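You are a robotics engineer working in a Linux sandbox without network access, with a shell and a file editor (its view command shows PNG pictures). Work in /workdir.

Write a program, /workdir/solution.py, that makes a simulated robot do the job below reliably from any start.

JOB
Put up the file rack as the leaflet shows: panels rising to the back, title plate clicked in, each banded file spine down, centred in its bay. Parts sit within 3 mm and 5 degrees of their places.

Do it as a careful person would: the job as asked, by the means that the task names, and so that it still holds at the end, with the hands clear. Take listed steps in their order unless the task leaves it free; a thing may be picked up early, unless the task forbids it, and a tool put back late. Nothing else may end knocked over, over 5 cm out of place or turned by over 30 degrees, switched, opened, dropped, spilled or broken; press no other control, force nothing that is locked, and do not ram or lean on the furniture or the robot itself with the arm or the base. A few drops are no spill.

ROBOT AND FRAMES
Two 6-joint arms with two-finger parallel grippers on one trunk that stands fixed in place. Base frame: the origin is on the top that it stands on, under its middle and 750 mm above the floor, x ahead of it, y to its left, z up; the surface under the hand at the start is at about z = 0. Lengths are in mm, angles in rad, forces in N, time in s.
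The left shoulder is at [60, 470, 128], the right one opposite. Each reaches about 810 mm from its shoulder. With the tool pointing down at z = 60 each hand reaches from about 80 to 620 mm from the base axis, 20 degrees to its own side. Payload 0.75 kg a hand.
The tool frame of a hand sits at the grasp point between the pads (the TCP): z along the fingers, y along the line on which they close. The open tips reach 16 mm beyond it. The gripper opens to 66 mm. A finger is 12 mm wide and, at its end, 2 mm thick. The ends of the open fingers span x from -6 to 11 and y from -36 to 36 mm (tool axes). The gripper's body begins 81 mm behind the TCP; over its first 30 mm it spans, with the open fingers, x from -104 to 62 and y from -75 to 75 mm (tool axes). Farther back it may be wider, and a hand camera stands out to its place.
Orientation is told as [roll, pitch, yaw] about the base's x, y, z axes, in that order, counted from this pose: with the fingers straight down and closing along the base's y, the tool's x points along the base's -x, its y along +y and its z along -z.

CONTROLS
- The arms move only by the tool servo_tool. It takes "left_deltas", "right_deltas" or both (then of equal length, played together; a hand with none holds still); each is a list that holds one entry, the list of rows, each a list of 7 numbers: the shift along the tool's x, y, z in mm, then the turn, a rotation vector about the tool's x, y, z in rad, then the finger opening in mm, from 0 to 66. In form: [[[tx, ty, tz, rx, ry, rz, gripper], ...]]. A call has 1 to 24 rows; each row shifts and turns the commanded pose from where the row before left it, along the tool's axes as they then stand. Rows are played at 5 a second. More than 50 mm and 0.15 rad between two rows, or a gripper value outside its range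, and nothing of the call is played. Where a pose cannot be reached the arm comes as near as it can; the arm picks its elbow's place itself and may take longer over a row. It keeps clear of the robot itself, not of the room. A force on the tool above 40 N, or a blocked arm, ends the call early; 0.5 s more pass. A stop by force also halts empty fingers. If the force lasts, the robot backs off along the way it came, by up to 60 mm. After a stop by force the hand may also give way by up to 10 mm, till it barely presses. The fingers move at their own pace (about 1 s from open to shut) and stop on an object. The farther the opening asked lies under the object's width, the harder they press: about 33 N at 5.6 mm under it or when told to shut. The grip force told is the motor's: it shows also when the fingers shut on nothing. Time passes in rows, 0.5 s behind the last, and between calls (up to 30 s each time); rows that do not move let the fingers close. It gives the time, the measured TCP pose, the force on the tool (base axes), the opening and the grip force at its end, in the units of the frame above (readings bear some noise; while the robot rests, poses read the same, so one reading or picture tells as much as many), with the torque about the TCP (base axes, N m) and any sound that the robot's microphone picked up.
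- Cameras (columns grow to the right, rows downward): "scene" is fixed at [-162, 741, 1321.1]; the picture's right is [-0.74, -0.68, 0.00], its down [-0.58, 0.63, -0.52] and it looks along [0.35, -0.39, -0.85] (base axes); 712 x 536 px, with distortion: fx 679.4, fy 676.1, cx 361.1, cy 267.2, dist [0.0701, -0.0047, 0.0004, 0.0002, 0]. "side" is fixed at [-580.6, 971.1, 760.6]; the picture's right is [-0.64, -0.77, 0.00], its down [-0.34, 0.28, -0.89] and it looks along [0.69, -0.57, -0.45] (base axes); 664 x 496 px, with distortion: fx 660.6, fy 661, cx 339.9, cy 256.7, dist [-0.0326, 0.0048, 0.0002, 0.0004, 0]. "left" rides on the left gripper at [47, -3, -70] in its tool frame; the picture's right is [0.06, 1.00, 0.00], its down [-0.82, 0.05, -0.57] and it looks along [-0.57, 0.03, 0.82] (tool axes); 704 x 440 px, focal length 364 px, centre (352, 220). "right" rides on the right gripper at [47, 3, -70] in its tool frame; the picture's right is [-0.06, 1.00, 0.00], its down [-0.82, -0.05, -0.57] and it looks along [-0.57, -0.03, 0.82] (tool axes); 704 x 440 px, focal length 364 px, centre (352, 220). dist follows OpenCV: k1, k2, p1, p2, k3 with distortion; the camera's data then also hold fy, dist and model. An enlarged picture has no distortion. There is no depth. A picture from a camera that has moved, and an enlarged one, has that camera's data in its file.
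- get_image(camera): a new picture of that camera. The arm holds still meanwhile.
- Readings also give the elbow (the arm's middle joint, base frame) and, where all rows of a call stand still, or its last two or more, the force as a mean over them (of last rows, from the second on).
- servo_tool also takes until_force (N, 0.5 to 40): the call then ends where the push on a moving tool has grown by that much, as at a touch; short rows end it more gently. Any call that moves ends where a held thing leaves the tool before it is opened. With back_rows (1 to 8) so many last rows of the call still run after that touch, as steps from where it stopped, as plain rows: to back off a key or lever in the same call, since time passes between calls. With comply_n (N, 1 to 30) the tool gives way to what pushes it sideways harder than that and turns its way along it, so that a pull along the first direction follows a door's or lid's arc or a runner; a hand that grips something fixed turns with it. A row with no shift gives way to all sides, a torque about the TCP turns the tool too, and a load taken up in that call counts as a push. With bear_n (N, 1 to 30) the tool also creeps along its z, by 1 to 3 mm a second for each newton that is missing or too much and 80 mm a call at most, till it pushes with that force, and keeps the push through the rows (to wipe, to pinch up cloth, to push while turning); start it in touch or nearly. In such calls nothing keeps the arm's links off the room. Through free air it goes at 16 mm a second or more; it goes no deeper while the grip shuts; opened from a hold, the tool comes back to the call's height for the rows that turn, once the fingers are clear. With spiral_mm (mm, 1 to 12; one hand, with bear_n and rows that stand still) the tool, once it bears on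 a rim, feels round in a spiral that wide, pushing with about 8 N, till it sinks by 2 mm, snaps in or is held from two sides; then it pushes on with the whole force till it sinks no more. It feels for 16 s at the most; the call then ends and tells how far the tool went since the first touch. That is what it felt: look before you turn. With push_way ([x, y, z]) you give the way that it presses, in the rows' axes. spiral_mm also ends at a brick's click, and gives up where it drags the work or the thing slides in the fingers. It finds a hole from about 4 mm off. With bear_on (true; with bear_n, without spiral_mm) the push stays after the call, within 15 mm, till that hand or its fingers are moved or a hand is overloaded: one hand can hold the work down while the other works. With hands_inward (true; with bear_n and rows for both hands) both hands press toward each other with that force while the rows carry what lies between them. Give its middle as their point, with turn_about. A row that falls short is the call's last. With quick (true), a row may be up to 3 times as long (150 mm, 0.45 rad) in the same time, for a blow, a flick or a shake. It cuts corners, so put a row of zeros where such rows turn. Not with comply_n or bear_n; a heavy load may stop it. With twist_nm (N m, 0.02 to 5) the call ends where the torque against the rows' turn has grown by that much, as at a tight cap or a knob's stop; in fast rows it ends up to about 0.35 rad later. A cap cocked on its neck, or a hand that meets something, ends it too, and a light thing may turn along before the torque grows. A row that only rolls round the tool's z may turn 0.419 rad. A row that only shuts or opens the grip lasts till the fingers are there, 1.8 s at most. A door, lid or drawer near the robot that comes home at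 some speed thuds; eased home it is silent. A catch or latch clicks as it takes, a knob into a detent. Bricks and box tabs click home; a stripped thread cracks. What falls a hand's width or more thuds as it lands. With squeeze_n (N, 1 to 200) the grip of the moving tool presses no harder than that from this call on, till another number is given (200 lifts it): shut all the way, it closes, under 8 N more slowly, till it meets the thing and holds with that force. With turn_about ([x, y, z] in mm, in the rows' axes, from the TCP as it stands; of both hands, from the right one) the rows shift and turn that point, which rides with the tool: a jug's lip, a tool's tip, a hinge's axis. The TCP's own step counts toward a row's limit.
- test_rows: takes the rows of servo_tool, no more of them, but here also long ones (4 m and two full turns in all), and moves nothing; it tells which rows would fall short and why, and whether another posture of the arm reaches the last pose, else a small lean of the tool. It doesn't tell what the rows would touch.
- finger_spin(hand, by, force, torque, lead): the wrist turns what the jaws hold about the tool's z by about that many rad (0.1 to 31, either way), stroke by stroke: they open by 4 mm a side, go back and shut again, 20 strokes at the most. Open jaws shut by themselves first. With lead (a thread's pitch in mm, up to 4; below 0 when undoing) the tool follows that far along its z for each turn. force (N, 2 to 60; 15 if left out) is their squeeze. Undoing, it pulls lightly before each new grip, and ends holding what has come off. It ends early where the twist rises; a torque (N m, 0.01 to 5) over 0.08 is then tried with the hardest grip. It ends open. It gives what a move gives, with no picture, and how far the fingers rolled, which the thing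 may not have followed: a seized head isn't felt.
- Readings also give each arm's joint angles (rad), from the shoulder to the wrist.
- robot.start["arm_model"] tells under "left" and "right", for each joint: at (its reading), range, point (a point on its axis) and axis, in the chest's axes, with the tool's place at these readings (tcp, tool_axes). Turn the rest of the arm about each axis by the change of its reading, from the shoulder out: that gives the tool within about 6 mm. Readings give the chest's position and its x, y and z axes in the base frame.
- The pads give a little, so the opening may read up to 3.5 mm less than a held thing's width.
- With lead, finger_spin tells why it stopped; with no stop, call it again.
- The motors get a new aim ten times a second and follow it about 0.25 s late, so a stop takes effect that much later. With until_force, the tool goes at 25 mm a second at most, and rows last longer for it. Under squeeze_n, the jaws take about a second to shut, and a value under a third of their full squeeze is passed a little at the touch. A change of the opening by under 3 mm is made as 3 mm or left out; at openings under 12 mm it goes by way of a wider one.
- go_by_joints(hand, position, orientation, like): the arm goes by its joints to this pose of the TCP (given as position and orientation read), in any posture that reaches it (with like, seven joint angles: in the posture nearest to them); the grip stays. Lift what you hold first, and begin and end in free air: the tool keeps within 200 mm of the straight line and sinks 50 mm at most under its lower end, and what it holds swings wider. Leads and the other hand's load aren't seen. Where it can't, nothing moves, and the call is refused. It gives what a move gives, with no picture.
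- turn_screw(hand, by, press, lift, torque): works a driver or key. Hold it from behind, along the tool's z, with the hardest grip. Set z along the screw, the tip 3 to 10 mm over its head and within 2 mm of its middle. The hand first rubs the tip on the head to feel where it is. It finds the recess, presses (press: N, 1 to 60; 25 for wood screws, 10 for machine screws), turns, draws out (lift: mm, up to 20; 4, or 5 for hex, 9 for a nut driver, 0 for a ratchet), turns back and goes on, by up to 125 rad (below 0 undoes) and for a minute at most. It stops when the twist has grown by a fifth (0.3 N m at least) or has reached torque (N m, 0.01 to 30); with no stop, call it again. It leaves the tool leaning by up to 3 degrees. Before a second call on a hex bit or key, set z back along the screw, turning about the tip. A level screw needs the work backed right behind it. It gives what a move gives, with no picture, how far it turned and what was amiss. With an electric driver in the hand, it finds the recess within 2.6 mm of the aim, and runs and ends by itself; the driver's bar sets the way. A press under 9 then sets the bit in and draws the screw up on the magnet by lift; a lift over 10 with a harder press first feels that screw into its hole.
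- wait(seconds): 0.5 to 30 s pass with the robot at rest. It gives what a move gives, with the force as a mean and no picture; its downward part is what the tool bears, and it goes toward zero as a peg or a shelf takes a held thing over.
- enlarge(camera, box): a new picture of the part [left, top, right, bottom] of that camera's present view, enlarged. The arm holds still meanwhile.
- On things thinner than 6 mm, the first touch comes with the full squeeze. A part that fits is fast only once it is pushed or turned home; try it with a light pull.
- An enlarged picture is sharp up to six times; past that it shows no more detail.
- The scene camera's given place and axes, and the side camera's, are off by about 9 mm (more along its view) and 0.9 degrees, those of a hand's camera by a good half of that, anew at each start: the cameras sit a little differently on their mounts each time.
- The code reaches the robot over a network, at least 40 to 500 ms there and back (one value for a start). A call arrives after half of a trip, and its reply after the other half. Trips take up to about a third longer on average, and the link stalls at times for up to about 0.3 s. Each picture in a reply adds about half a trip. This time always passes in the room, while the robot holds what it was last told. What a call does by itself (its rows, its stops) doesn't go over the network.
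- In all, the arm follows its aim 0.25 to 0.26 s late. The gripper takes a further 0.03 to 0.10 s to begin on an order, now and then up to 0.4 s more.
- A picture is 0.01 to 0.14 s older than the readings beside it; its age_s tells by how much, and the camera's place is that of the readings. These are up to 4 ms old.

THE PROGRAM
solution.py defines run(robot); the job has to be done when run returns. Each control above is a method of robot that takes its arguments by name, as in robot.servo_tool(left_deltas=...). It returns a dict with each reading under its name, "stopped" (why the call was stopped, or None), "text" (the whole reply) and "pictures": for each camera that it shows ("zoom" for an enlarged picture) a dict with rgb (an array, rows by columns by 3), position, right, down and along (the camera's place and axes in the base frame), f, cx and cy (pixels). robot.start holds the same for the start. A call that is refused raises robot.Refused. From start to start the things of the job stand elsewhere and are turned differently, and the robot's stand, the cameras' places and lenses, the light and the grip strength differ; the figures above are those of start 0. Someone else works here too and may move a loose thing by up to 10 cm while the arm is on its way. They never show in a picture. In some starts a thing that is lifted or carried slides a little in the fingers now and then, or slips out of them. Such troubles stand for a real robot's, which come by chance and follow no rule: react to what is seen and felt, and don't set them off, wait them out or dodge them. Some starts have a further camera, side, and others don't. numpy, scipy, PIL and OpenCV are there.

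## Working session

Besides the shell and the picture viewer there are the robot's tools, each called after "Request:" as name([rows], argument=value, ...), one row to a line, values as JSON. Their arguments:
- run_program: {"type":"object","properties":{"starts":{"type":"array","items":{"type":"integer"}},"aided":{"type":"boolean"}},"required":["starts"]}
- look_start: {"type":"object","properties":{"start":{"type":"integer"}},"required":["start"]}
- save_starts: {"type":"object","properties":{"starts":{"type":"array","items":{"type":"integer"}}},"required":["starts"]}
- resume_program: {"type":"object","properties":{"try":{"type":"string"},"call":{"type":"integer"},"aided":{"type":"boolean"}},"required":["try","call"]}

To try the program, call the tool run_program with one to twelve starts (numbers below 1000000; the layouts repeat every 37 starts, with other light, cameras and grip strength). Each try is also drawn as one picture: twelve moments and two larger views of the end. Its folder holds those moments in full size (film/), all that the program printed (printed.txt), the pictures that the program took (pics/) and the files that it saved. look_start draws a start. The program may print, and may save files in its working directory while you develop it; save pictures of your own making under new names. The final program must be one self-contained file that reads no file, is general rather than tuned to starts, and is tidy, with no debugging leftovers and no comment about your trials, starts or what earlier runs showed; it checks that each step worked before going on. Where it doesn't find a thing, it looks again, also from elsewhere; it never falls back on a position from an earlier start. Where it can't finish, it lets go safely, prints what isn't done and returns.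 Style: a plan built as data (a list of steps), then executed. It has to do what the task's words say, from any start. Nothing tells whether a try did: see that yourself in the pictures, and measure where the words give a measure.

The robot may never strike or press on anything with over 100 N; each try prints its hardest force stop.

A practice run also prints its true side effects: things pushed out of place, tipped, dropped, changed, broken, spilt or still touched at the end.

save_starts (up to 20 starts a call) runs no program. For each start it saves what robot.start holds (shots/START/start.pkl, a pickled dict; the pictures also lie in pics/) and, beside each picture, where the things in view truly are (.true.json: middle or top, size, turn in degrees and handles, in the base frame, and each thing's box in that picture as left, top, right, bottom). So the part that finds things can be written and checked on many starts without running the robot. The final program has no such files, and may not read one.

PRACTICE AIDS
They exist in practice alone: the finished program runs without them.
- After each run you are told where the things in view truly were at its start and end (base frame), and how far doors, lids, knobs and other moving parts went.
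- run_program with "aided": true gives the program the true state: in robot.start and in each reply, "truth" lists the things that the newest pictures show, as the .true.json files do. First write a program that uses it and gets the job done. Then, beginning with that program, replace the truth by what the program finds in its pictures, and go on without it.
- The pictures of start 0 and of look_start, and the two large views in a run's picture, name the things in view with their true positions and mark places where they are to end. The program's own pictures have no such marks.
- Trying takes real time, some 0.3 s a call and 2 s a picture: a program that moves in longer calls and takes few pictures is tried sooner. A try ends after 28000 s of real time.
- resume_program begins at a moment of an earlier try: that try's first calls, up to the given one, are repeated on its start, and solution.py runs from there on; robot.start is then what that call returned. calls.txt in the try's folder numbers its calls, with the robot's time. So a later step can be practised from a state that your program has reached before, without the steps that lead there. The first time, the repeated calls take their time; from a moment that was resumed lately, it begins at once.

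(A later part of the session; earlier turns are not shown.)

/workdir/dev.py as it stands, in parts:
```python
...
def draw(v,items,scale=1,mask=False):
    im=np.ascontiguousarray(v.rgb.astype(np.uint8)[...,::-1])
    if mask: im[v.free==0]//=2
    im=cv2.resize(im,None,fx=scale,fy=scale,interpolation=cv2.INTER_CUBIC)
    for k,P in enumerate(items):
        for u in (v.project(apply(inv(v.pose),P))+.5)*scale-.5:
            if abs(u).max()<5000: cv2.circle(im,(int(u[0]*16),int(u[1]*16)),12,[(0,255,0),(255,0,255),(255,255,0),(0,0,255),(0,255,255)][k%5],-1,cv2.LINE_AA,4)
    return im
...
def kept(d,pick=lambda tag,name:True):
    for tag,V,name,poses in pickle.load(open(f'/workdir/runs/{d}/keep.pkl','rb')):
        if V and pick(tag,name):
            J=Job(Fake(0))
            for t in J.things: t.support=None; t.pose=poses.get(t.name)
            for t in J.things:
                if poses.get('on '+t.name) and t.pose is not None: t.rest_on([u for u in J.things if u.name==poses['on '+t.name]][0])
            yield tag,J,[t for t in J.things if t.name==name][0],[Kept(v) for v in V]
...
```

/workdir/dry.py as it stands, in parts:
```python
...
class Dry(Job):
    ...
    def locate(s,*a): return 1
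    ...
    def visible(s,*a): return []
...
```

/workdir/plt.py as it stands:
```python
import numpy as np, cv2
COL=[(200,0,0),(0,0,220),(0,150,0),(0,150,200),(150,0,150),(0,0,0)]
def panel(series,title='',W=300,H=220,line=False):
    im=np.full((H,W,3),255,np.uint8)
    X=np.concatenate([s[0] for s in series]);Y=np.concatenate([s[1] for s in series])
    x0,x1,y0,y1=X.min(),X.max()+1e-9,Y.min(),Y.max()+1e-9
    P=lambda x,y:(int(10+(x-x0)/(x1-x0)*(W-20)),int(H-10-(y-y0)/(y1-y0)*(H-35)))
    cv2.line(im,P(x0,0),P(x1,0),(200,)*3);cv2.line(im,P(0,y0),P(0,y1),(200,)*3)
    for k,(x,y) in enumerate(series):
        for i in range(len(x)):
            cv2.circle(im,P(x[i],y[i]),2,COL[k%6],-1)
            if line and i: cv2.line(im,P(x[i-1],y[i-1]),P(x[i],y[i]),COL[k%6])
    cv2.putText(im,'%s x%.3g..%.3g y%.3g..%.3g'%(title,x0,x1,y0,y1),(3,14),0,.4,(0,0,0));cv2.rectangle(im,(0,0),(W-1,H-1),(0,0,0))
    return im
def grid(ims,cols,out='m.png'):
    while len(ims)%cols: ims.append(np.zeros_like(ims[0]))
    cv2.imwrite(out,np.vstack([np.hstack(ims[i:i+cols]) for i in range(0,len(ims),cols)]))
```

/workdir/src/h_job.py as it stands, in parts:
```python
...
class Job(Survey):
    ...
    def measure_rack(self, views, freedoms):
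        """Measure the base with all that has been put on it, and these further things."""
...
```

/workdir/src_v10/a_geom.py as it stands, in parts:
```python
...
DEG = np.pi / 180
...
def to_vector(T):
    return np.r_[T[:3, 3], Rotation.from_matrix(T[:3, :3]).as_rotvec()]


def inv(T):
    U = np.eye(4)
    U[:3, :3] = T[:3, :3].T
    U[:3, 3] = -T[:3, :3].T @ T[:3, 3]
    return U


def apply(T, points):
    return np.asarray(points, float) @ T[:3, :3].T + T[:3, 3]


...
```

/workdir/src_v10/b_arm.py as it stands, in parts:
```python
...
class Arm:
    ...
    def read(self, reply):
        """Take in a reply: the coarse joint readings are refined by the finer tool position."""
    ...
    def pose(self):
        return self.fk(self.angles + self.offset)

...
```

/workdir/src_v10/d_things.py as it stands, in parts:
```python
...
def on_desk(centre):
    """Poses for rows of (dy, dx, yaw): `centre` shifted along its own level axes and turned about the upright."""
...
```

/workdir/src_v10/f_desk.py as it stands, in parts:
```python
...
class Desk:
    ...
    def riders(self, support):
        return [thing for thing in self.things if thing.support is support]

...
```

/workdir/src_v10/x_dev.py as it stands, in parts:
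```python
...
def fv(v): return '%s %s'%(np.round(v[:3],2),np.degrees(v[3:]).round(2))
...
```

```bash
cd /workdir && cat src/c_view.py src/d_things.py src/e_calib.py
```

```text
# ---------------------------------------------------------------- pictures

# Shares of red, green and blue. The files are listed from the back of the rack to its front, as in the leaflet.
COLOURS = {"yellow": (0.53, 0.44, 0.03), "purple": (0.31, 0.2, 0.49), "orange": (0.66, 0.31, 0.03),
           "blue": (0.05, 0.32, 0.63)}
GREY_AND_WOOD = ((0.33, 0.33, 0.33), (0.52, 0.31, 0.17))


def colour_shares(pixels):
    return (pixels + np.float32(3)) / (pixels + np.float32(3)).sum(-1, keepdims=True)


def hue(pixels):
    """The median hue, in degrees, of those pixels that are not grey."""
    hues, richness, _ = cv2.cvtColor(np.float32(pixels).reshape(1, -1, 3), cv2.COLOR_RGB2HSV)[0].T
    return np.median(hues[richness > 0.25]) if richness.max() > 0.25 else np.inf


def camera_pose(picture):
    U, _, V = np.linalg.svd(np.c_[picture["right"], picture["down"], picture["along"]])
    T = shift(*picture["position"])
    T[:3, :3] = U @ V
    return T


def sample(image, uv):
    """Image values at a two-dimensional array of pixels."""
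    uv = np.clip(uv, -1e4, 1e4).astype(np.float32)
    return cv2.remap(image, uv[..., 0], uv[..., 1], cv2.INTER_LINEAR, borderMode=cv2.BORDER_REPLICATE)


class View:
    """A picture from a hand's camera, with the joint angles at which it was taken."""

    def __init__(self, picture, arm, others=()):
        self.rgb = np.asarray(picture["rgb"], np.uint8)
        self.f, self.centre = picture["f"], np.array([picture["cx"], picture["cy"]]) - 0.5
        self.size = np.array(self.rgb.shape[1::-1])
        self.arm, self.gap, self.others = arm, round(arm.gap), list(others)
        self.angles, self.error = arm.ik(camera_pose(picture) @ inv(arm.told_mount)), np.eye(4)
        self.free, self.stand = self.beside_fingers(), tuple(arm.angles)

    @property
    def pose(self):
        return self.arm.fk(self.angles + self.arm.offset) @ self.arm.mount @ self.error

    def project(self, points):
        """Pixels of points that are given in the camera's frame."""
        return self.f * points[..., :2] / np.maximum(points[..., 2:], 1.0) + self.centre

    def beside_fingers(self):
        """The pixels that the hand's own fingers leave free."""
        mask = np.zeros(self.size[::-1], np.uint8)
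        mask[3:-3, 3:-3] = 1
        for finger in fingers(self.gap):
            points = apply(inv(self.arm.mount), finger.points)
            hull = cv2.convexHull(self.project(points[points[:, 2] > 15]).astype(np.int32))
            cv2.fillConvexPoly(mask, hull, 0)
            cv2.polylines(mask, [hull], True, 0, int(0.09 * self.f))
        return mask

    def only(self, colour):
        """This view in black and white: white where no other known colour is nearer than this one."""
        view, shares = copy(self), colour_shares(cv2.medianBlur(self.rgb, 5))
        misses = [norm(shares - np.float32(known), axis=2) for known in (colour, *COLOURS.values(), *GREY_AND_WOOD)]
        view.rgb = np.dstack([np.uint8(255) * (np.argmin(misses, axis=0) == 0)] * 3)
        return view

    def index(self, uv):
        u, v = (np.clip(uv[..., k] + 0.5, 0, self.size[k] - 1).astype(np.int32) for k in (0, 1))
        return v, u

    def sees(self, points, solids):
        """Which points of the room are in the picture and not behind one of the (pose, solid) pairs."""
        camera = self.pose
        seen = self.free[self.index(self.project(apply(inv(camera), points)))] > 0
        for pose, solid in [*solids, *self.others]:
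            seen &= ~solid.hides(apply(inv(pose), points), apply(inv(pose), camera[:3, 3]))
        return seen

    @lru_cache(maxsize=5)
    def crests(self):
        """How clearly each pixel lies on an edge: 16 ways of growing brighter, then 8 of any change."""
        gy, gx = np.gradient(cv2.GaussianBlur(np.log(self.rgb + np.float32(18)), (0, 0), 1.1), axis=(0, 1))
        mx, my, xx, xy, yy = (g.mean(2) for g in (gx, gy, gx * gx, gx * gy, gy * gy))
        maps = []
        for k in range(24):
            c, s = np.float32([np.cos(k * np.pi / 8), np.sin(k * np.pi / 8)])
            across = np.sqrt(abs(c * c * xx + 2 * c * s * xy + s * s * yy)) if k > 15 else c * mx + s * my
            r = np.maximum(across - 2 * np.sqrt(abs(s * s * xx - 2 * c * s * xy + c * c * yy)) - 0.003, 0)
            step = np.array([round(1.3 * float(s)), round(1.3 * float(c))])
            crest = (across >= np.roll(across, step, (0, 1))) & (across >= np.roll(across, -step, (0, 1)))
            maps.append((255 * crest * r / (r + 0.008)).astype(np.uint8))
        return maps

    @lru_cache(maxsize=8)
    def edge_maps(self, spread):
        """The same for an edge within `spread` pixels."""
        disc = cv2.getStructuringElement(cv2.MORPH_ELLIPSE, (2 * spread + 1,) * 2)
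        maps = np.array([cv2.GaussianBlur(cv2.dilate(m, disc), (0, 0), 0.3 + 0.4 * spread) for m in self.crests()])
        maps[:, self.free == 0] = 40 + 12 * min(spread, 5)
        return maps

    def scores(self, edges, poses, tolerance):
        """How well the edge samples match the picture at each of many poses, from 0 to 1."""
        poses = (inv(self.pose) @ poses).astype(np.float32)
        points, along, outward = (np.einsum("nij,mj->nmi", poses[:, :3, :3], edges[:, k:k + 3].astype(np.float32),
                                            optimize=True) for k in (0, 3, 6))
        points += poses[:, None, :3, 3]
        normal = np.cross(points, along)
        normal *= np.sign((normal * outward).sum(-1, keepdims=True))
        way = np.round(np.arctan2(normal[..., 1], normal[..., 0]) * 8 / np.pi).astype(int)
        way = np.where(edges[:, 9] != 0, (way + 8 * (edges[:, 9] < 0)) % 16, 16 + way % 8)
        spread = int(np.clip(round(tolerance * self.f / max(np.median(points[..., 2]), 150)), 1, 14))
        return self.edge_maps(spread)[(way, *self.index(self.project(points)))].mean(1) / 255

    def find_edges(self, edges, reach):
        """Search across each edge sample (camera frame): the pixels found, the normals, which count."""
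        uv = self.project(edges[:, :3])
        normal = np.cross(edges[:, :3], edges[:, 3:6])
        normal = normal[:, :2] * np.sign((normal * edges[:, 6:9]).sum(1, keepdims=True) + 1e-9)
        normal /= norm(normal, axis=1, keepdims=True) + 1e-9
        s = np.arange(-np.ceil(reach) - 3, np.ceil(reach) + 3.01, 0.5)
        line, along = uv[:, None] + normal[:, None] * s[:, None], normal[:, None, ::-1] * [-1, 1]
        shades = self.rgb + np.float32(18)
        profile = np.mean([sample(shades, line + k * along) for k in (-2, -1, 0, 1, 2)], axis=0)
        slope = 2 * gaussian_filter1d(profile / profile.mean(1, keepdims=True), 1.6, axis=1, order=1)
        strength = np.where(edges[:, 9:] != 0, edges[:, 9:] * slope.mean(2), np.sqrt((slope ** 2).mean(2)))
        crest = (strength >= np.roll(strength, 1, 1)) & (strength >= np.roll(strength, -1, 1)) & (strength > 0.008)
        worth = (crest * np.sqrt(abs(strength)) * np.exp(-(s / reach) ** 2))[:, 6:-6]
        i, best = np.arange(len(uv)), 6 + worth.argmax(1)
        before, peak, after = strength[i, best - 1], strength[i, best], strength[i, best + 1]
        found = s[best] + 0.25 * np.clip((before - after) / np.minimum(before - 2 * peak + after, -1e-9), -1, 1)
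        return uv + normal * found[:, None], normal, worth.max(1) > 0


def distinct(found, score, apart, count):
    """The best few rows of a search that differ from each other by more than `apart` somewhere."""
    kept = []
    for k in range(len(found)):
        if len(kept) < count and all((abs(found[k] - found[j]) > apart).any() for j in kept):
            kept.append(k)
    return found[kept], score[kept]


def search(sights, place, spans, steps, keep=60):
    """Scan a grid of parameters, narrowing in on those whose pose `place(x)` matches best.

    A sight is a view with the edge samples to look for. Gives parameters and scores, best first.
    """
    steps = np.array(steps, float)
    found = np.array(list(product(*(np.arange(-round(span / step), round(span / step) + 1) * step
                                    for span, step in zip(spans, steps)))))
    around = np.array(list(product(*((-1, 0, 1) if span else (0,) for span in spans))))
    while True:
        samples = max(len(edges) for _, edges in sights) * len(found)
        thin = max(1, int(samples / 2e6))
        score = np.concatenate([np.mean([view.scores(edges[::thin], place(part), 0.6 * steps[0])
                                         for view, edges in sights], axis=0)
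                                for part in np.array_split(found, samples // thin // 250000 + 1)])
        order = np.argsort(-score)
        if steps[0] <= 1:
            return found[order], score[order]
        steps /= 2
        best = found[order[:keep * (4 if steps[0] > 2 else 1)]]
        found = np.unique((best[:, None] + around * steps).reshape(-1, len(steps)).round(6), axis=0)


def fit(sights, poses, spreads, reaches=(4, 3, 2, 1.5), start=0.0):
    """Adjust parameters until the edge samples lie on the pictures' edges.

    `poses(x)` gives, for each sight, the samples' frame as seen from the camera; `spreads` tells
    how far each parameter may be from zero. Gives them, and for each sight the share that fits.
    """
    x, spreads = np.zeros(len(spreads)) + start, np.array(spreads, float)
    for reach in reaches:
        now, nudged = poses(x), [poses(x + d) for d in np.diag(1e-4 * spreads)]
        rows, shares = [], []
        for k, (view, edges) in enumerate(sights):
            here = moved(now[k], edges)
            scale = max(1.0, 0.6 * view.f / np.median(here[:, 2]))
            found, normal, good = view.find_edges(here, reach * scale)
            errors = np.array([((view.project(apply(P[k], edges[:, :3])) - found) * normal).sum(1) / scale
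                               for P in [now, *nudged]])
            rows.append(np.c_[errors[0], 1e4 * (errors[1:] - errors[0]).T,
                              np.full(len(edges), min(1.0, 60 / len(edges)))][good])
            shares.append(np.mean(good & (abs(errors[0]) < max(1, reach / 1.5))))
        rows = np.vstack(rows)
        error, J, step = rows[:, 0], rows[:, 1:-1], np.zeros(len(x))
        for _ in range(5):
            weight = rows[:, -1] / (1 + ((error + J @ step) / (0.3 * reach)) ** 2) ** 2 / 0.6 ** 2
            step = -np.linalg.solve((J.T * weight) @ J + np.eye(len(x)), (J.T * weight) @ error + x / spreads)
        x += step * spreads
    return x, np.array(shares)


# ---------------------------------------------------------------- the things of the job

BASE_TOP, TENON = 28.0, 22.3
SLOTS = (100.0, 60.0, 20.0, -20.0, -60.0)
TITLE_SLOT = -104.3
NO_EDGES = np.zeros((0, 10))


class Thing:
    """A rigid thing. Upright parts have x along their length and the origin under their middle."""

    def __init__(self, kind, solids, edges, length=0.0, height=0.0, thickness=0.0, weight=0.0,
                 name=None, colour=None):
        self.kind, self.name, self.colour, self.solids, self.edges = kind, name or kind, colour, solids, edges
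        self.length, self.height, self.thickness, self.weight = length, height, thickness, weight
        self.across = np.eye(3)[1 if height else 2]
        self.support = self.local = self.home = self.source = self.stored = None

    @property
    def pose(self):
        if self.support is None or self.local is None:
            return self.local
        return None if self.support.pose is None else self.support.pose @ self.local

    @pose.setter
    def pose(self, T):
        self.local = inv(self.support.pose) @ T if self.support else T

    def rest_on(self, support):
        """From now on the thing moves with this support."""
        pose = self.pose
        self.support = support
        self.pose = pose

    def clear_edges(self, eye):
        """The edge samples that stand apart as seen from a point: of a narrow rim only the outer ones,
        and no stripes or slots at a grazing angle."""
        way = eye - self.edges[:, :3]
        way /= norm(way, axis=1, keepdims=True)
        outward = self.edges[:, 6:9]
        face, rim = outward * self.across, outward * (1 - self.across)
        face, rim = ((way * v).sum(1) / (norm(v, axis=1) + 1e-9) for v in (face, rim))
        grazed = (self.edges[:, 9] != 0) & (abs(way @ self.across) < 0.35)
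        return self.edges[((rim * face <= 0) | ((face > 0) & (rim * self.thickness > 3.5))) & ~grazed]

    @property
    def corners(self):
        return apply(self.pose, corners(*np.c_[self.edges[:, :3].min(0), self.edges[:, :3].max(0)]))


def make_base():
    edges = [rectangle(x, BASE_TOP, 3.8, 60.8, 1) for x in SLOTS] + [rectangle(TITLE_SLOT, BASE_TOP, 3.9, 35.9, 1)]
    rim = plate_edges([(120, -120), (120, 120), (-120, 120), (-120, -120)], BASE_TOP, 8)
    edges.append(moved(shift(z=BASE_TOP / 2) @ turn("x", 90 * DEG), rim))
    return Thing("base", [box((-120, 120), (-120, 120), (0, BASE_TOP))], np.vstack(edges), thickness=BASE_TOP)


def plate_edges(outline, thickness, step):
    """The edges of both faces of a plate whose outline (x, z) runs anticlockwise."""
    edges = []
    for (x0, z0), (x1, z1) in zip(outline, outline[1:] + outline[:1]):
        for y in (-thickness / 2, thickness / 2):
            edges.append(edge((x0, y, z0), (x1, y, z1), (z1 - z0, np.sign(y), x0 - x1), 0, step))
    return np.vstack(edges)


def make_panel(height, radius=25.0):
    arc = [(75 - radius + radius * np.cos(a), height - radius + radius * np.sin(a))
           for a in np.linspace(0, np.pi / 2, 7)]
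    half = [(60, 0), (60, TENON), (75, TENON), *arc]
    outline = half + [(-x, z) for x, z in half[::-1]]
    solids = [Solid([(x, y, z) for x, z in outline[2:-2] for y in (-3, 3)]), box((-60, 60), (-3, 3), (0, TENON + 1))]
    return Thing("panel", solids, plate_edges(outline, 6, 6), 150, height, 6, height / 180, f"{height} mm panel")


def make_title():
    outline = [(35, 0), (35, 34), (-35, 34), (-35, 0)]
    ends = [edge((x, -3, 34), (x, 3, 34), (x, 0, 0), 0, 2) for x in (-35, 35)]
    return Thing("title", [box((-35, 35), (-3, 3), (0, 34))], np.vstack([plate_edges(outline, 6, 4), *ends]),
                 70, 34, 6, 0.5, "title plate")


def make_file(name, colour):
    edges = [plate_edges([(180, 0), (180, 235), (-180, 235), (-180, 0)], 16.4, 9)]
    for y in (-8.2, 8.2):
        label = moved(shift(0, y, 194.7) @ turn("x", 90 * DEG), rectangle(0, 0, 50, 15, 0, 6))
        band = [edge((118.4 + x, y, 5), (118.4 + x, y, 230), (np.sign(x), 0, 0), 1, 18) for x in (-2.8, 2.8)]
        edges += [np.vstack([label, *band]) + [0, 0, 0, 0, 0, 0, 0, np.sign(y), 0, 0]]
    edges = np.vstack(edges)
    edges[:, 1] *= np.interp(edges[:, 2], (0, 130), (1.09, 0.97))  # widest at the spine
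    return Thing("file", [box((-180, 180), (-8.2, 8.2), (0, 235))], edges, 360, 235, 18, 4.5, f"{name} file", colour)


def make_stand():
    walls = [box((-130, 130), (y - 13, y + 13), (0, 50)) for y in (-54, 0, 54)]
    walls += [box((-130, 130), (s * 93, s * 105), (0, 50)) for s in (-1, 1)]
    return Thing("stand", walls, NO_EDGES)


def make_holder():
    return Thing("holder", [box((-120, 120), (-105, 105), (0, 20))], rectangle(0, 20, 120, 105, 0, 9))


def on_desk(centre):
    """Poses for rows of (dy, dx, yaw): `centre` shifted along its own level axes and turned about the upright."""
    def place(rows):
        poses = np.tile(np.eye(4), (len(rows), 1, 1))
        poses[:, :3, :3] = Rotation.from_rotvec(rows[:, 2:3] * [0, 0, 1]).as_matrix() @ centre[:3, :3]
        poses[:, :3, 3] = centre[:3, 3] + rows[:, 1::-1] @ turn("z", yaw_of(centre))[:3, :2].T
        return poses
    return place


def astray(pose, height):
    """Poses for rows of (along, up, aside, lean, tilt, yaw): an upright part that has shifted, whose top
    lies so much farther aside than its foot, and that is turned about its top, in its plane and out of it."""
    def place(rows):
        along, up, aside, lean, tilt, yaw = rows.T
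        poses = np.tile(np.eye(4), (len(rows), 1, 1))
        poses[:, :3, :3] = Rotation.from_rotvec(np.c_[-lean / height, tilt, yaw]).as_matrix()
        poses[:, :3, 3] = np.c_[along, aside + lean, up + height] - height * poses[:, :3, 2]
        return pose @ poses
    return place


def centred(in_hand):
    """A flat thing's pose in the hand, put square and midway between the pads."""
    y, z = [0, np.sign(in_hand[1, 1]), 0], in_hand[:3, 2] * [1, 0, 1] / norm(in_hand[::2, 2])
    T = shift(in_hand[0, 3], 0, in_hand[2, 3])
    T[:3, :3] = np.c_[np.cross(y, z), y, z]
    return T


# ---------------------------------------------------------------- calibration

FINGER_LINES = [((8, 33, 16), (-0.3, 33, 16)), ((-2.5, 33.2, 13.2), (-20, 37.7, -40)),
                ((3, 35.4, -6.6), (8.8, 38.1, -35)), ((0.1, 35.4, -7.3), (-10.7, 38.05, -40)),
                ((8.6, 36.3, 14), (16.7, 52.5, -25))]
FINGER_EDGES = np.vstack([edge(np.multiply(a, (1, s, 1)), np.multiply(b, (1, s, 1)), (1, s, 0), 0, dist(a, b) / 14)
                          for s in (-1, 1) for a, b in FINGER_LINES])
OFFSET_SPREADS = np.array([1.5, 0.7, 0.7, 3, 2, 3]) * DEG


def fit_mount(view):
    """How the camera sits on its hand, from the edges of the open fingers: the share that fits, the pose."""
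    view = copy(view)
    view.free = np.ones_like(view.free)
    told, sights, results = view.arm.told_mount, [(view, FINGER_EDGES)], []
    tool = view.pose @ inv(told)
    found = search(sights, lambda rows: tool @ np.array([shift(*-row) for row in rows]),
                   (14, 12, 18), (2, 2, 2), 20)
    for row in distinct(*found, 1.5, 4)[0]:
        rough = shift(*row) @ told
        x, shares = fit(sights, lambda x: [inv(rough @ to_pose(x))], spreads(3, 0.4), (4, 3, 2, 1.5, 1))
        results.append((shares[0], to_vector(inv(told) @ rough @ to_pose(x))))
    return max(results, key=lambda result: result[0])


def calibrate_mount(arm, views):
    good = list(islice((x for share, x in map(fit_mount, views) if share > 0.92), 3))
    if not good:
        raise Trouble(f"the {arm.side} camera does not make out its fingers")
    arm.mount = arm.told_mount @ to_pose(np.median(good, axis=0))


def sight_base(view, base, near, span):
    """The base in one picture, whatever the camera's errors: the share that fits, its pose there, its edges."""
    def place(rows):
        poses = on_desk(near)(rows)
        poses[:, 2, 3] += rows[:, 3]
        return poses

    clear, results = base.clear_edges(apply(inv(near), view.pose[:3, 3])), []
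    found, _ = distinct(*search([(view, clear)], place, (span, span, 12 * DEG, 24), (8, 8, 4 * DEG, 12)), 6, 2)
    for pose, pitch in product(place(found), (0, -40, 40, -80, 80)):
        rough = pose @ shift(pitch, 0, BASE_TOP)
        edges = clear[view.sees(apply(rough @ shift(z=-BASE_TOP), clear[:, :3]), [])]
        if len(edges) > 0.45 * len(clear):
            def seen(x):
                return [inv(view.pose) @ rough @ to_pose(x) @ shift(z=-BASE_TOP)]
            x, shares = fit([(view, edges)], seen, spreads(15, 4), (8, 6, 4, 3, 2, 1.5))
            results.append((shares[0], seen(x)[0], edges))
    return max(results, key=lambda result: result[0], default=(0, None, None))


def calibrate_joints(sightings):
    """Find the joints' reading errors from sightings (view, base in the view, edges). Gives the base's pose."""
    mounts = {view.arm: view.arm.mount for view, _, _ in sightings}
    rough = sightings[0][0].pose @ sightings[0][1]
    scale = np.r_[100, 100, 1, np.tile(np.r_[OFFSET_SPREADS, spreads(0.6, 0.15)], len(mounts))]

    def base_pose(x):
        return flat_pose(*(x[:3] + [rough[0, 3], rough[1, 3], yaw_of(rough)]))

    def poses(x):
        for (arm, mount), part in zip(mounts.items(), x[3:].reshape(-1, 12)):
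            arm.offset, arm.mount = part[:6], mount @ to_pose(part[6:])
        return [inv(view.pose) @ base_pose(x) for view, _, _ in sightings]

    def errors(x):
        return np.concatenate([x] + [(view.project(apply(a, edges[::15, :3])) - view.project(apply(b, edges[::15, :3]))).ravel()
                                     for a, (view, b, edges) in zip(poses(x * scale), sightings)])

    x = least_squares(errors, np.zeros(len(scale)), loss="soft_l1").x * scale
    x, shares = fit([(view, edges) for view, _, edges in sightings], poses, scale, (4, 3, 2, 1.5, 1.5), x)
    poses(x)
    return base_pose(x), shares
```

```bash
cd /workdir && cat src/a_geom.py src/a_solid.py src/b_arm.py
```

```text
import re
from collections import namedtuple
from contextlib import suppress
from copy import copy
from functools import lru_cache, partial
from itertools import islice, permutations, product
from math import dist

import cv2
import numpy as np
from numpy.linalg import norm
from scipy.ndimage import gaussian_filter1d
from scipy.optimize import least_squares, minimize
from scipy.spatial import ConvexHull
from scipy.spatial.distance import cdist
from scipy.spatial.transform import Rotation

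DEG = np.pi / 180


# ---------------------------------------------------------------- rigid poses

def shift(x=0.0, y=0.0, z=0.0):
    T = np.eye(4)
    T[:3, 3] = x, y, z
    return T


def turn(axis, angle):
    """A turn about the axis "x", "y" or "z"."""
    i, j = {"x": (1, 2), "y": (2, 0), "z": (0, 1)}[axis]
    T = np.eye(4)
    T[i, i] = T[j, j] = np.cos(angle)
    T[j, i] = np.sin(angle)
    T[i, j] = -T[j, i]
    return T


def to_pose(v):
    """The pose for a shift v[:3] and a rotation vector v[3:]."""
    T = shift(*v[:3])
    T[:3, :3] = cv2.Rodrigues(np.array(v[3:6], float))[0]
    return T


def to_vector(T):
    return np.r_[T[:3, 3], Rotation.from_matrix(T[:3, :3]).as_rotvec()]


def inv(T):
    U = np.eye(4)
    U[:3, :3] = T[:3, :3].T
    U[:3, 3] = -T[:3, :3].T @ T[:3, 3]
    return U


def apply(T, points):
    return np.asarray(points, float) @ T[:3, :3].T + T[:3, 3]


def blend(A, B, s):
    """The pose at the fraction s of the straight way from A to B."""
    return A @ to_pose(s * to_vector(inv(A) @ B))


def way_length(A, B):
    """The way from one pose to another in mm; a turn counts with a lever of 330 mm."""
    step = to_vector(inv(A) @ B)
    return max(norm(step[:3]), 330 * norm(step[3:]))


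def step_counts(poses, step):
    return [int(way_length(A, B) / step) + 1 for A, B in zip(poses, poses[1:])]


def spreads(mm, degrees):
    return np.r_[[mm] * 3, [degrees * DEG] * 3]


def flat_pose(x, y, yaw):
    return shift(x, y) @ turn("z", yaw)


def yaw_of(T):
    return np.arctan2(T[1, 0], T[0, 0])


DOWN = np.diag([-1.0, 1.0, -1.0, 1.0])


def tool_pose(position, yaw=0.0, pitch=0.0):
    """Fingers down, turned by yaw; a positive pitch makes the camera look more steeply down."""
    return shift(*position) @ turn("z", yaw) @ turn("y", pitch) @ DOWN


class Trouble(Exception):
    """A step did not work."""



# ---------------------------------------------------------------- shapes

class Solid:
    """A convex body that may be in the way of a hand or of a line of sight."""

    def __init__(self, corners):
        corners = np.array(corners, float)
        hull = ConvexHull(corners)
        self.planes = np.unique(hull.equations.round(5), axis=0)
        pairs = {tuple(sorted(pair)) for a, b, c in hull.simplices for pair in ((a, b), (b, c), (a, c))}
        lines = [np.linspace(corners[a], corners[b], min(int(dist(corners[a], corners[b]) / 25) + 2, 16))
                 for a, b in pairs]
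        self.points = np.unique(np.vstack(lines).round(3), axis=0)
        self.centre = corners.mean(0)
        self.radius = norm(corners - self.centre, axis=1).max()

    def heights(self, points):
        return points @ self.planes[:, :3].T + self.planes[:, 3]

    def distance(self, points):
        return self.heights(points).max(-1)

    def hides(self, points, eye, grow=-0.3):
        a, b = self.heights(points) - grow, self.heights(eye) - grow
        cut = a / np.where(abs(a - b) > 1e-9, a - b, 1e-9)
        enter = np.where(a > 0, np.where(b > 0, 2, cut), 0).max(-1)
        leave = np.where(b > 0, np.where(a > 0, -1, cut), 1).min(-1)
        return enter < leave


def corners(xs, ys, zs):
    return list(product(xs, ys, zs))


def box(xs, ys, zs):
    return Solid(corners(xs, ys, zs))


def clearances(movers, others, enough):
    """The least distance between two lists of (pose, solid), for each of the movers' many poses."""
    least = np.full(len(movers[0][0]), float(enough))
    for pose, b in others:
        into = np.linalg.inv(pose)
        for poses, a in movers:
            T = into @ poses
            near = b.distance(T[:, :3, :3] @ a.centre + T[:, :3, 3]) < a.radius + least
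            if near.any():
                R, t = T[near, :3, :3], T[near, None, :3, 3]
                least[near] = np.min([least[near], b.distance(a.points @ R.transpose(0, 2, 1) + t).min(1),
                                      a.distance((b.points - t) @ R).min(1)], axis=0)
    return least


@lru_cache(maxsize=None)
def fingers(gap):
    return [Solid(corners((-5, 10), (s * gap / 2, s * (gap / 2 + 4)), (16,))
                  + corners((-30, 26), (s * gap / 2, s * (gap / 2 + 34)), (-70,))) for s in (-1, 1)]


HAND_BODY = [box((-104, 62), (-38, 38), (-125, -81)), box((-35, 62), (-75, 75), (-125, -81)),
             box((-35, 45), (-38, 38), (-225, -125))]
FOREARM = box((-35, 35), (-35, 35), (-40, 300))
UPPER_ARM = Solid(corners((-95, -25), (-40, 40), (-300,)) + corners((-90, 35), (-40, 40), (35,)))
PEDESTAL = box((-80, 80), (-80, 80), (-128, 45))
MAST = [box((-50, 50), (-50, 50), (0, 50)),
        Solid(corners((-25, 25), (-25, 25), (50,)) + corners((-220, -170), (-25, 25), (700,)))]


def edge(a, b, outward, sign=0, step=6.0):
    """Samples along an edge: point, direction, outward direction, and +1 if outside is brighter."""
    a, b = np.array(a, float), np.array(b, float)
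    count = max(1, round(norm(b - a) / step))
    points = a + (b - a) * ((np.arange(count) + 0.5) / count)[:, None]
    return np.c_[points, np.tile(np.r_[(b - a) / norm(b - a), outward, sign], (count, 1))]


def rectangle(x, z, half_x, half_y, sign=0, step=6.0):
    """The edges of a level rectangle."""
    return np.vstack(
        [edge((x + s * half_x, 1 - half_y, z), (x + s * half_x, half_y - 1, z), (s, 0, 0), sign, step)
         for s in (-1, 1)]
        + [edge((x + 2 - half_x, s * half_y, z), (x + half_x - 2, s * half_y, z), (0, s, 0), sign, min(step, half_x / 3))
           for s in (-1, 1)])


def moved(T, edges):
    return np.c_[apply(T, edges[:, :3]), edges[:, 3:6] @ T[:3, :3].T, edges[:, 6:9] @ T[:3, :3].T, edges[:, 9]]

# ---------------------------------------------------------------- the arms

class Arm:
    """One arm: its kinematics, its reading errors and moves that allow for joint friction.

    Joint angles are counted so that both arms look alike. True angles are the
    read ones plus `offset`; all poses given to or by this class are true ones.
    """

    UPPER, CRANK, FORE, HAND = 300.15, 59.57, 300.05, 199.83
    LOW = np.array([-3.0, -1.78, 0.3, -3.0, 0.12, -3.0])
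    HIGH = np.array([3.0, 1.19, 3.05, 3.0, 2.16, 3.0])
    MIRROR = np.array([-1, 1, 1, -1, 1, -1])
    SIGHT = np.array([-np.sin(28 * DEG), 0, np.cos(28 * DEG)])
    # Weights of the terms of `lag_terms` (first sag, then friction), and how far they may be off.
    LAG = np.array([-4, 17, 5.5, 6.5, 1, 9, 2.3, 2.2, 6.6, 8.5, 6.9, 1.7, 3.3, 2.3]) * 1e-3
    LAG_SPREAD = np.array([2, 2, 2, 2, 2, 2, 1, 0.4, 1.5, 1.2, 1, 0.4, 0.7, 0.5]) * 1e-3

    def __init__(self, robot, side):
        start = robot.start
        self.robot, self.side = robot, side
        self.shoulder = np.round(np.add(start["arm_model"][side]["point"][1], start["chest position"]))
        self.offset = np.zeros(6)
        self.load = self.in_hand = None
        self.clicked = False
        self.read(start)
        self.opening = float(np.clip(self.gap, 0, 66))
        self.mount = self.told_mount = inv(self.pose) @ camera_pose(start["pictures"][side])
        self.lag = self.LAG.copy()
        self.aim = self.command(self.angles, np.zeros(6))
        self.doubt = np.diag(np.r_[spreads(2, 0.3), self.LAG_SPREAD] ** 2)

    def frames(self, q):
        """Poses of the upper arm and the forearm, both at the elbow, and of the tool."""
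        upper = shift(*self.shoulder) @ turn("z", q[0]) @ turn("y", q[1]) @ shift(self.CRANK, 0, self.UPPER)
        fore = upper @ turn("y", q[2])
        return upper, fore, (fore @ shift(z=self.FORE) @ turn("z", q[3]) @ turn("y", q[4]) @ turn("z", q[5])
                             @ shift(z=self.HAND))

    def solids(self, path=None):
        """The links and the hand as (pose, solid): as they stand, or with one pose for each step of a path."""
        upper, fore, tool = (self.frames(self.angles + self.offset) if path is None
                             else np.array([self.frames(q) for q in path]).swapaxes(0, 1))
        gap = round(self.load.thickness if self.load else self.opening)
        return [(upper, UPPER_ARM), (fore, FOREARM)] + [(tool, solid) for solid in HAND_BODY + fingers(gap)]

    def fk(self, q):
        return self.frames(q)[2]

    def ik(self, T):
        """Joint angles for a tool pose. Beyond reach the elbow's angle falls below its limit."""
        w = T[:3, 3] - self.HAND * T[:3, 2] - self.shoulder
        upper, crank = np.hypot(self.UPPER, self.CRANK), np.arctan2(self.CRANK, self.UPPER)
        cosine = (w @ w - upper ** 2 - self.FORE ** 2) / (2 * upper * self.FORE)
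        bend = np.arccos(np.clip(cosine, -1, 1))
        q0 = np.arctan2(w[1], w[0])
        q1 = (np.arctan2(np.hypot(w[0], w[1]), w[2]) - crank
              - np.arctan2(self.FORE * np.sin(bend), upper + self.FORE * np.cos(bend)))
        q2 = bend + crank
        R = (turn("z", q0) @ turn("y", q1 + q2))[:3, :3].T @ T[:3, :3]
        return np.array([q0, q1, q2 - max(0.0, cosine - 1), np.arctan2(R[1, 2], R[0, 2]),
                         np.arccos(np.clip(R[2, 2], -1, 1)), np.arctan2(R[2, 1], -R[2, 0])])

    def slack(self, q):
        """How far true joint angles stay inside their ranges (negative: outside)."""
        return np.minimum(q - self.offset - self.LOW, self.HIGH - q + self.offset)

    def reaches(self, T, margin=0.04):
        return self.slack(self.ik(T)).min() > margin

    def read(self, reply):
        """Take in a reply: the coarse joint readings are refined by the finer tool position."""
        self.reply = reply
        q = np.delete(reply[self.side + "_joint angles"], 2) * (1 if self.side == "right" else self.MIRROR)
        here = self.fk(q)[:3, 3]
        J = np.array([self.fk(q + d)[:3, 3] - here for d in np.eye(6) * 1e-4]).T / 1e-4
        self.angles = q + J.T @ np.linalg.solve(J @ J.T + 1e4 * np.eye(3), reply[self.side + "_position"] - here)
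        self.gap = reply[self.side + "_finger_gap"]
        self.force = np.array(reply[self.side + "_force"], float)
        self.clicked |= bool(re.search(r"heard:.*(snap|click)", reply["text"]))
        if self.load:
            self.load.pose = self.pose @ self.in_hand

    @property
    def pose(self):
        return self.fk(self.angles + self.offset)

    def lag_terms(self, q, ways):
        """The terms by which joints come to rest off their command, having moved in these directions."""
        _, fore, tool = self.frames(q)
        elbow, wrist, tcp = ((point - self.shoulder) @ [np.cos(q[0]), np.sin(q[0]), 0] / 300
                             for point in (fore[:3, 3], tool[:3, 3] - self.HAND * tool[:3, 2], tool[:3, 3]))
        droop = np.cross(tool[:3, 2], [0, 0, -1]) @ (fore @ turn("z", q[3]))[:3, :3]
        terms = np.zeros((6, len(self.LAG)))
        terms[[1, 1, 1, 2, 2, 3, 4], range(7)] = 1, wrist, tcp - wrist, 1, wrist - elbow, droop[2], droop[1]
        terms[[0, 1, 1, 2, 3, 4, 5], range(7, 14)] = -ways[[0, 1, 1, 2, 3, 4, 5]] * [1, 1, wrist, 1, 1, 1, 1]
        return terms

    def command(self, q, ways):
        return self.fk(q - self.lag_terms(q, ways) @ self.lag)

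    def blur(self, mm, degrees):
        """Grow less sure of the pose that the controller aims at."""
        self.doubt[:6, :6] += np.diag(spreads(mm, degrees) ** 2)

    def learn(self, ways, trusted):
        """A Kalman filter's update of the controller's aim and the lag's weights, after a free move."""
        q, terms = self.ik(self.aim), self.lag_terms(self.angles, ways)
        J = np.array([self.ik(self.aim @ to_pose(d)) - q for d in np.eye(6) * 1e-5]).T / 1e-5
        noise = J * spreads(0.3, 0.11) ** 2 @ J.T + np.diag(np.where(trusted, 1e-3, 0.02) ** 2)
        H = np.c_[J, terms]
        gain = self.doubt @ H.T @ np.linalg.inv(H @ self.doubt @ H.T + noise)
        step = gain @ (self.angles - q - terms @ self.lag)
        self.aim, self.lag = self.aim @ to_pose(step[:6]), self.lag + step[6:]
        self.doubt = self.doubt - gain @ H @ self.doubt

    def send(self, aims, **options):
        """Play commanded poses, one a row."""
        rows = [[*map(float, to_vector(inv(a) @ b)), float(self.opening)] for a, b in zip([self.aim, *aims], aims)]
        try:
            self.read(self.robot.servo_tool(**{self.side + "_deltas": [rows]}, **options))
        except self.robot.Refused as refusal:
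            raise Trouble(f"a move of the {self.side} arm was refused: {refusal}") from None
        back, carry = inv(aims[-1]) @ self.aim, np.eye(len(self.doubt))
        carry[:3, :3] = carry[3:6, 3:6] = back[:3, :3]
        carry[:3, 3:6] = np.cross(back[:3, 3], back[:3, :3], axis=0)
        self.doubt = carry @ self.doubt @ carry.T
        far = np.sqrt(way_length(self.aim, aims[-1]) / 300)
        self.blur(0.2 + far * (1.0 if self.load else 0.4), 0.04 + far * (0.15 if self.load else 0.05))
        self.aim = aims[-1]
        if self.reply["stopped"] or "out of reach" in self.reply["text"]:
            self.aim = self.fk(self.angles)
            self.blur(6, 1)
            raise Trouble(f"the {self.side} arm was stopped: {self.reply['stopped'] or 'no way there'}")

    def drive(self, path, free=True, **options):
        """Go through read joint angles, each joint led by as much as it will lag."""
        path = np.vstack([self.angles, path])
        ways = np.clip(np.diff(path, axis=0) / 6e-4, -1, 1)
        aims = [self.aim]
        for aim in map(self.command, [*path, path[-1]], [ways[0], *ways, ways[-1]]):
            last, parts = aims[-1], int(way_length(aims[-1], aim) / 48) + 1
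            aims += [blend(last, aim, (k + 1) / parts) for k in range(parts)]
        for k in range(1, len(aims), 24):
            self.send(aims[k:k + 24], **options)
        DRIVES.append((self.side, path, self.angles.copy(), free))  # DEV
        if free:
            self.learn(ways[-1], (ways[-1] * (path[-1] - path[-5:])).max(0) > 0.002)

    def route(self, poses, counts=None, about=np.eye(4)):
        """Closely spaced true joint angles through the poses; the frame `about` moves on straight lines."""
        path, back = [self.ik(poses[0])], inv(about)
        for A, B, count in zip(poses, poses[1:], counts or step_counts(poses, 15)):
            step = to_vector(inv(A @ about) @ B @ about)
            path += [self.ik(A @ about @ to_pose(step * (k + 1) / count) @ back) for k in range(count)]

    def follow(self, path, pace=40.0, free=True, **options):
        """Move along a route by about `pace` mm a row at most, easing in and out of each call."""
        if self.slack(path[1:]).min() < -0.03:
            raise Trouble(f"the {self.side} arm cannot reach {np.round(self.fk(path[-1])[:3, 3])}")
        poses = [self.fk(q) for q in path]
        marks = np.cumsum([0] + [max(way_length(a, b), 250 * abs(p - q).max(), 1e-3)
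                                 for a, b, p, q in zip(poses, poses[1:], path, path[1:])])
        calls = int(marks[-1] / (15 * pace)) + 1
        for call in range(calls):
            for rows in range(1, 21):
                eased = np.cumsum(np.minimum(np.minimum(np.arange(1, rows + 1), np.arange(rows, 0, -1)), 4))
                if eased[-1] * pace / 4 >= marks[-1] / calls:
                    break
            where = (call + eased / eased[-1]) / calls * marks[-1]
            self.drive(np.array([np.interp(where, marks, joint) for joint in path.T]).T - self.offset,
                       free, **options)

    def miss(self, T):
        """How far the tool is from a pose, in mm; a degree counts as 2 mm."""
        step = to_vector(inv(self.pose) @ T)
        return max(norm(step[:3]), 2 * norm(step[3:]) / DEG)

    def go(self, *poses, pace=40.0, within=None, free=True, **options):
        """Go through the poses, then close in on the last one until it is met within so many mm."""
        self.follow(self.route([self.pose, *poses]), pace, free, **options)
        for _ in range(4):
            if within is None or self.miss(poses[-1]) < within:
                break
            self.follow(self.route([self.pose, poses[-1]]), pace)

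    def feel(self, poses):
        """Go through a few poses in touch with something, one a row."""
        self.drive([self.ik(T) - self.offset for T in poses], free=False)

    def grip(self, opening):
        self.opening = opening
        self.send([self.aim] * 2)

    def gaze(self, eye, target, yaw):
        """The tool pose at which the camera, from `eye`, sees the target between the fingers."""
        way = np.subtract(target, eye) / norm(np.subtract(target, eye))
        across = [-np.sin(yaw), np.cos(yaw), 0]
        T = np.eye(4)
        T[:3, :3] = Rotation.align_vectors([way, across], [self.SIGHT, [0, 1, 0]], [np.inf, 1])[0].as_matrix()
        T[:3, 3] = eye - T[:3, :3] @ self.mount[:3, 3]
        return T

    def take(self, thing, in_hand):
        """Note that the hand now bears a thing, or with None, that it no longer does."""
        change = (thing.weight if thing else 0) - (self.load.weight if self.load else 0)
        self.load, self.in_hand = thing, in_hand
        self.aim = shift(z=-0.7 * change) @ self.aim
        self.blur(0.4 * abs(change), 0.08 * abs(change))
```

```bash
cd /workdir && cat > t.py <<'E'
exec(open('dev.py').read())
ims=[]
for run in ('049_start247',):
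  for tag,J,part,V in kept(run,lambda t,n:t=='over'):
    v=V[0]; b0=J.base.pose.copy(); t0=time.time()
    J.locate([v],J.base,on_desk(J.base.pose),(4,12,1*DEG),(2,2,1*DEG))
    b1=J.base.pose.copy()
    sh=J.measure_rack([v],{})
    print(fv(to_vector(inv(b0)@b1)),fv(to_vector(inv(b0)@J.base.pose)),np.array(list(sh.values())),fv(to_vector(v.error)),round(time.time()-t0,1))
    ims.append(draw(v,[apply(t.pose,J.visible(v,t)[:,:3]) for t in [J.base,*J.riders(J.base)]],1))
cv2.imwrite('m.png',np.vstack([np.hstack(ims[:2]),np.hstack(ims[2:4])]))
E
python t.py; grep -n -A60 "== straighten" runs/049_start247/dev.txt | cut -c1-150 | head -70
```

```text
[0. 0. 0.] [0. 0. 0.] [ 0.14 -0.2   0.  ] [ 0.   -0.   -0.11] [0.47 0.98 0.8  1.   1.   0.87 0.  ] [-0.01 -0.32  0.29] [-0.08  0.01  0.  ] 0.4
[0. 0. 0.] [0. 0. 0.] [0.48 0.23 0.  ] [ 0.   -0.   -0.04] [0.6  0.67 0.96 0.77 1.   0.97 0.8 ] [-0.03 -0.36  0.37] [-0.02  0.01  0.01] 0.4
[ 6.  1. -0.] [ 0.  -0.   0.5] [ 6.38  0.04 -0.  ] [ 0.   -0.    0.11] [0.7  0.83 1.   0.73 1.   0.97 0.87] [-0.02 -0.83  0.73] [-0.1  -0.09 -0.1 ] 0.4
[ 6. -2. -0.] [0. 0. 0.] [ 5.52 -2.65 -0.  ] [ 0.   -0.   -0.02] [0.7  0.   0.63 1.   0.57 1.   1.  ] [ 0.03  0.01 -0.06] [-0.18 -0.14 -0.15] 0.3
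1:== straighten the panels 0 263 600.0 1
2-  post base sh 0.94/0.94 err [-0.7  0.7]
3-    tap [ 1.41 -0.76  3.66] [-2.5  7.  21.6]
4-  watch 170 mm sh 0.96/0.96 err [-0.3 -0.1 -0.1] t3 lean 32000 fault [-0.41  3.81 -0.12] [-2.86 -0.02  0.03]
5-  watch 150 mm sh 0.97/0.99 err [-0.4 -0.  -0.3] t2 lean 32000 fault [ 0.32  2.61 -0.28] [-1.81  0.06  0.04]
6-  watch 130 mm sh 0.97/0.99 err [-0.4  0.4 -0.3] t0 lean 32000 fault [ 0.34  0.56 -0.27] [-0.15  0.13  0.06]
7-  over base sh 0.50/0.50 err [-0.8  1.9]
8-  watch 170 mm sh 0.94/0.95 err [-0.3  0.2 -0.3] t0 lean 02000 fault [-0.39  0.83 -0.32] [-0.84  0.02 -0.04]
9-  watch 170 mm sh 0.96/0.93 err [ 0.6  0.6 -1. ] t0 lean 02000 fault [-0.77 -0.32  0.02] [ 0.05 -0.01 -0.01]
10-  over base sh 0.63/0.63 err [-1.4  0.8]
11-  watch 150 mm sh 0.96/0.97 err [-0.4 -0.  -0.2] t0 lean 00000 fault [ 0.4   0.66 -0.16] [-0.24  0.11  0.08]
12-    tap [ 0.81 -0.19  3.65] [-1.7  5.2 20. ]
13-  watch 170 mm sh 0.97/0.94 err [ 0.4  0.8 -0.3] t0 lean 03000 fault [-0.4   0.55 -0.35] [-0.21  0.01 -0.03]
14-  watch 150 mm sh 0.97/1.00 err [-0.6  0.3 -0.2] t3 lean 03000 fault [ 0.29 -2.59 -0.2 ] [ 2.52 -0.03  0.01]
15-  watch 130 mm sh 0.97/1.00 err [-0.5  0.5 -0.2] t0 lean 03000 fault [ 0.38  0.54 -0.23] [-0.09  0.13  0.03]
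16-  over base sh 0.53/0.53 err [-5.6  0.8]
17-  watch 150 mm sh 0.96/0.96 err [ 0.8 -0.7  0.4] t2 lean 02300 fault [ 0.81 -2.15  3.4 ] [2.21 0.43 0.02]
18-  watch 150 mm sh 0.96/0.96 err [ 0.5 -0.7 -0.1] t0 lean 00300 fault [0.18 0.54 0.93] [ 0.09  0.3  -0.08]
19-    tap [ 1.86 -1.09  3.58] [-2.1  6.6 19.9]
20-  watch 170 mm sh 0.96/0.94 err [ 0.3  0.6 -0.1] t0 lean 00300 fault [-0.24  0.37 -0.1 ] [-0.26 -0.06 -0.1 ]
21-  watch 150 mm sh 0.96/0.99 err [ 0.6 -0.  -0.1] t0 lean 00300 fault [-0.25  0.67 -0.13] [-0.    0.06  0.04]
22-  watch 130 mm sh 0.97/0.99 err [ 0.7 -0.6 -0.2] t3 lean 00300 fault [ 0.42 -2.34 -0.2 ] [ 2.42  0.08 -0.01]
23-  over base sh 0.33/0.33 err [-5.4  3.5]
24-  watch 130 mm sh 1.00/0.93 err [-0.7  0.2  0.7] t2 lean 00200 fault [ 0.61 -1.76  0.7 ] [ 1.86  0.21 -0.03]
25-  watch 130 mm sh 1.00/0.95 err [-0.6  0.1  0.8] t0 lean 00000 fault [0.78 0.41 0.79] [-0.08  0.4  -0.17]
26-    tap [ 1.37 -2.35  3.49] [-0.9  8.  25.9]
27-  watch 170 mm sh 0.98/0.96 err [ 0.2  1.1 -0.1] t0 lean 00000 fault [-0.31  0.35 -0.11] [-0.25 -0.07 -0.04]
28-  watch 150 mm sh 0.97/0.99 err [-0.5  1.3 -0.1] t0 lean 00000 fault [-0.28  0.58 -0.13] [-0.1  -0.04  0.  ]
29-  watch 130 mm sh 0.97/1.00 err [-0.6  0.7 -0.2] t0 lean 00000 fault [ 0.39  0.37 -0.21] [-0.15  0.07 -0.05]
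30-The rack is put up.
```

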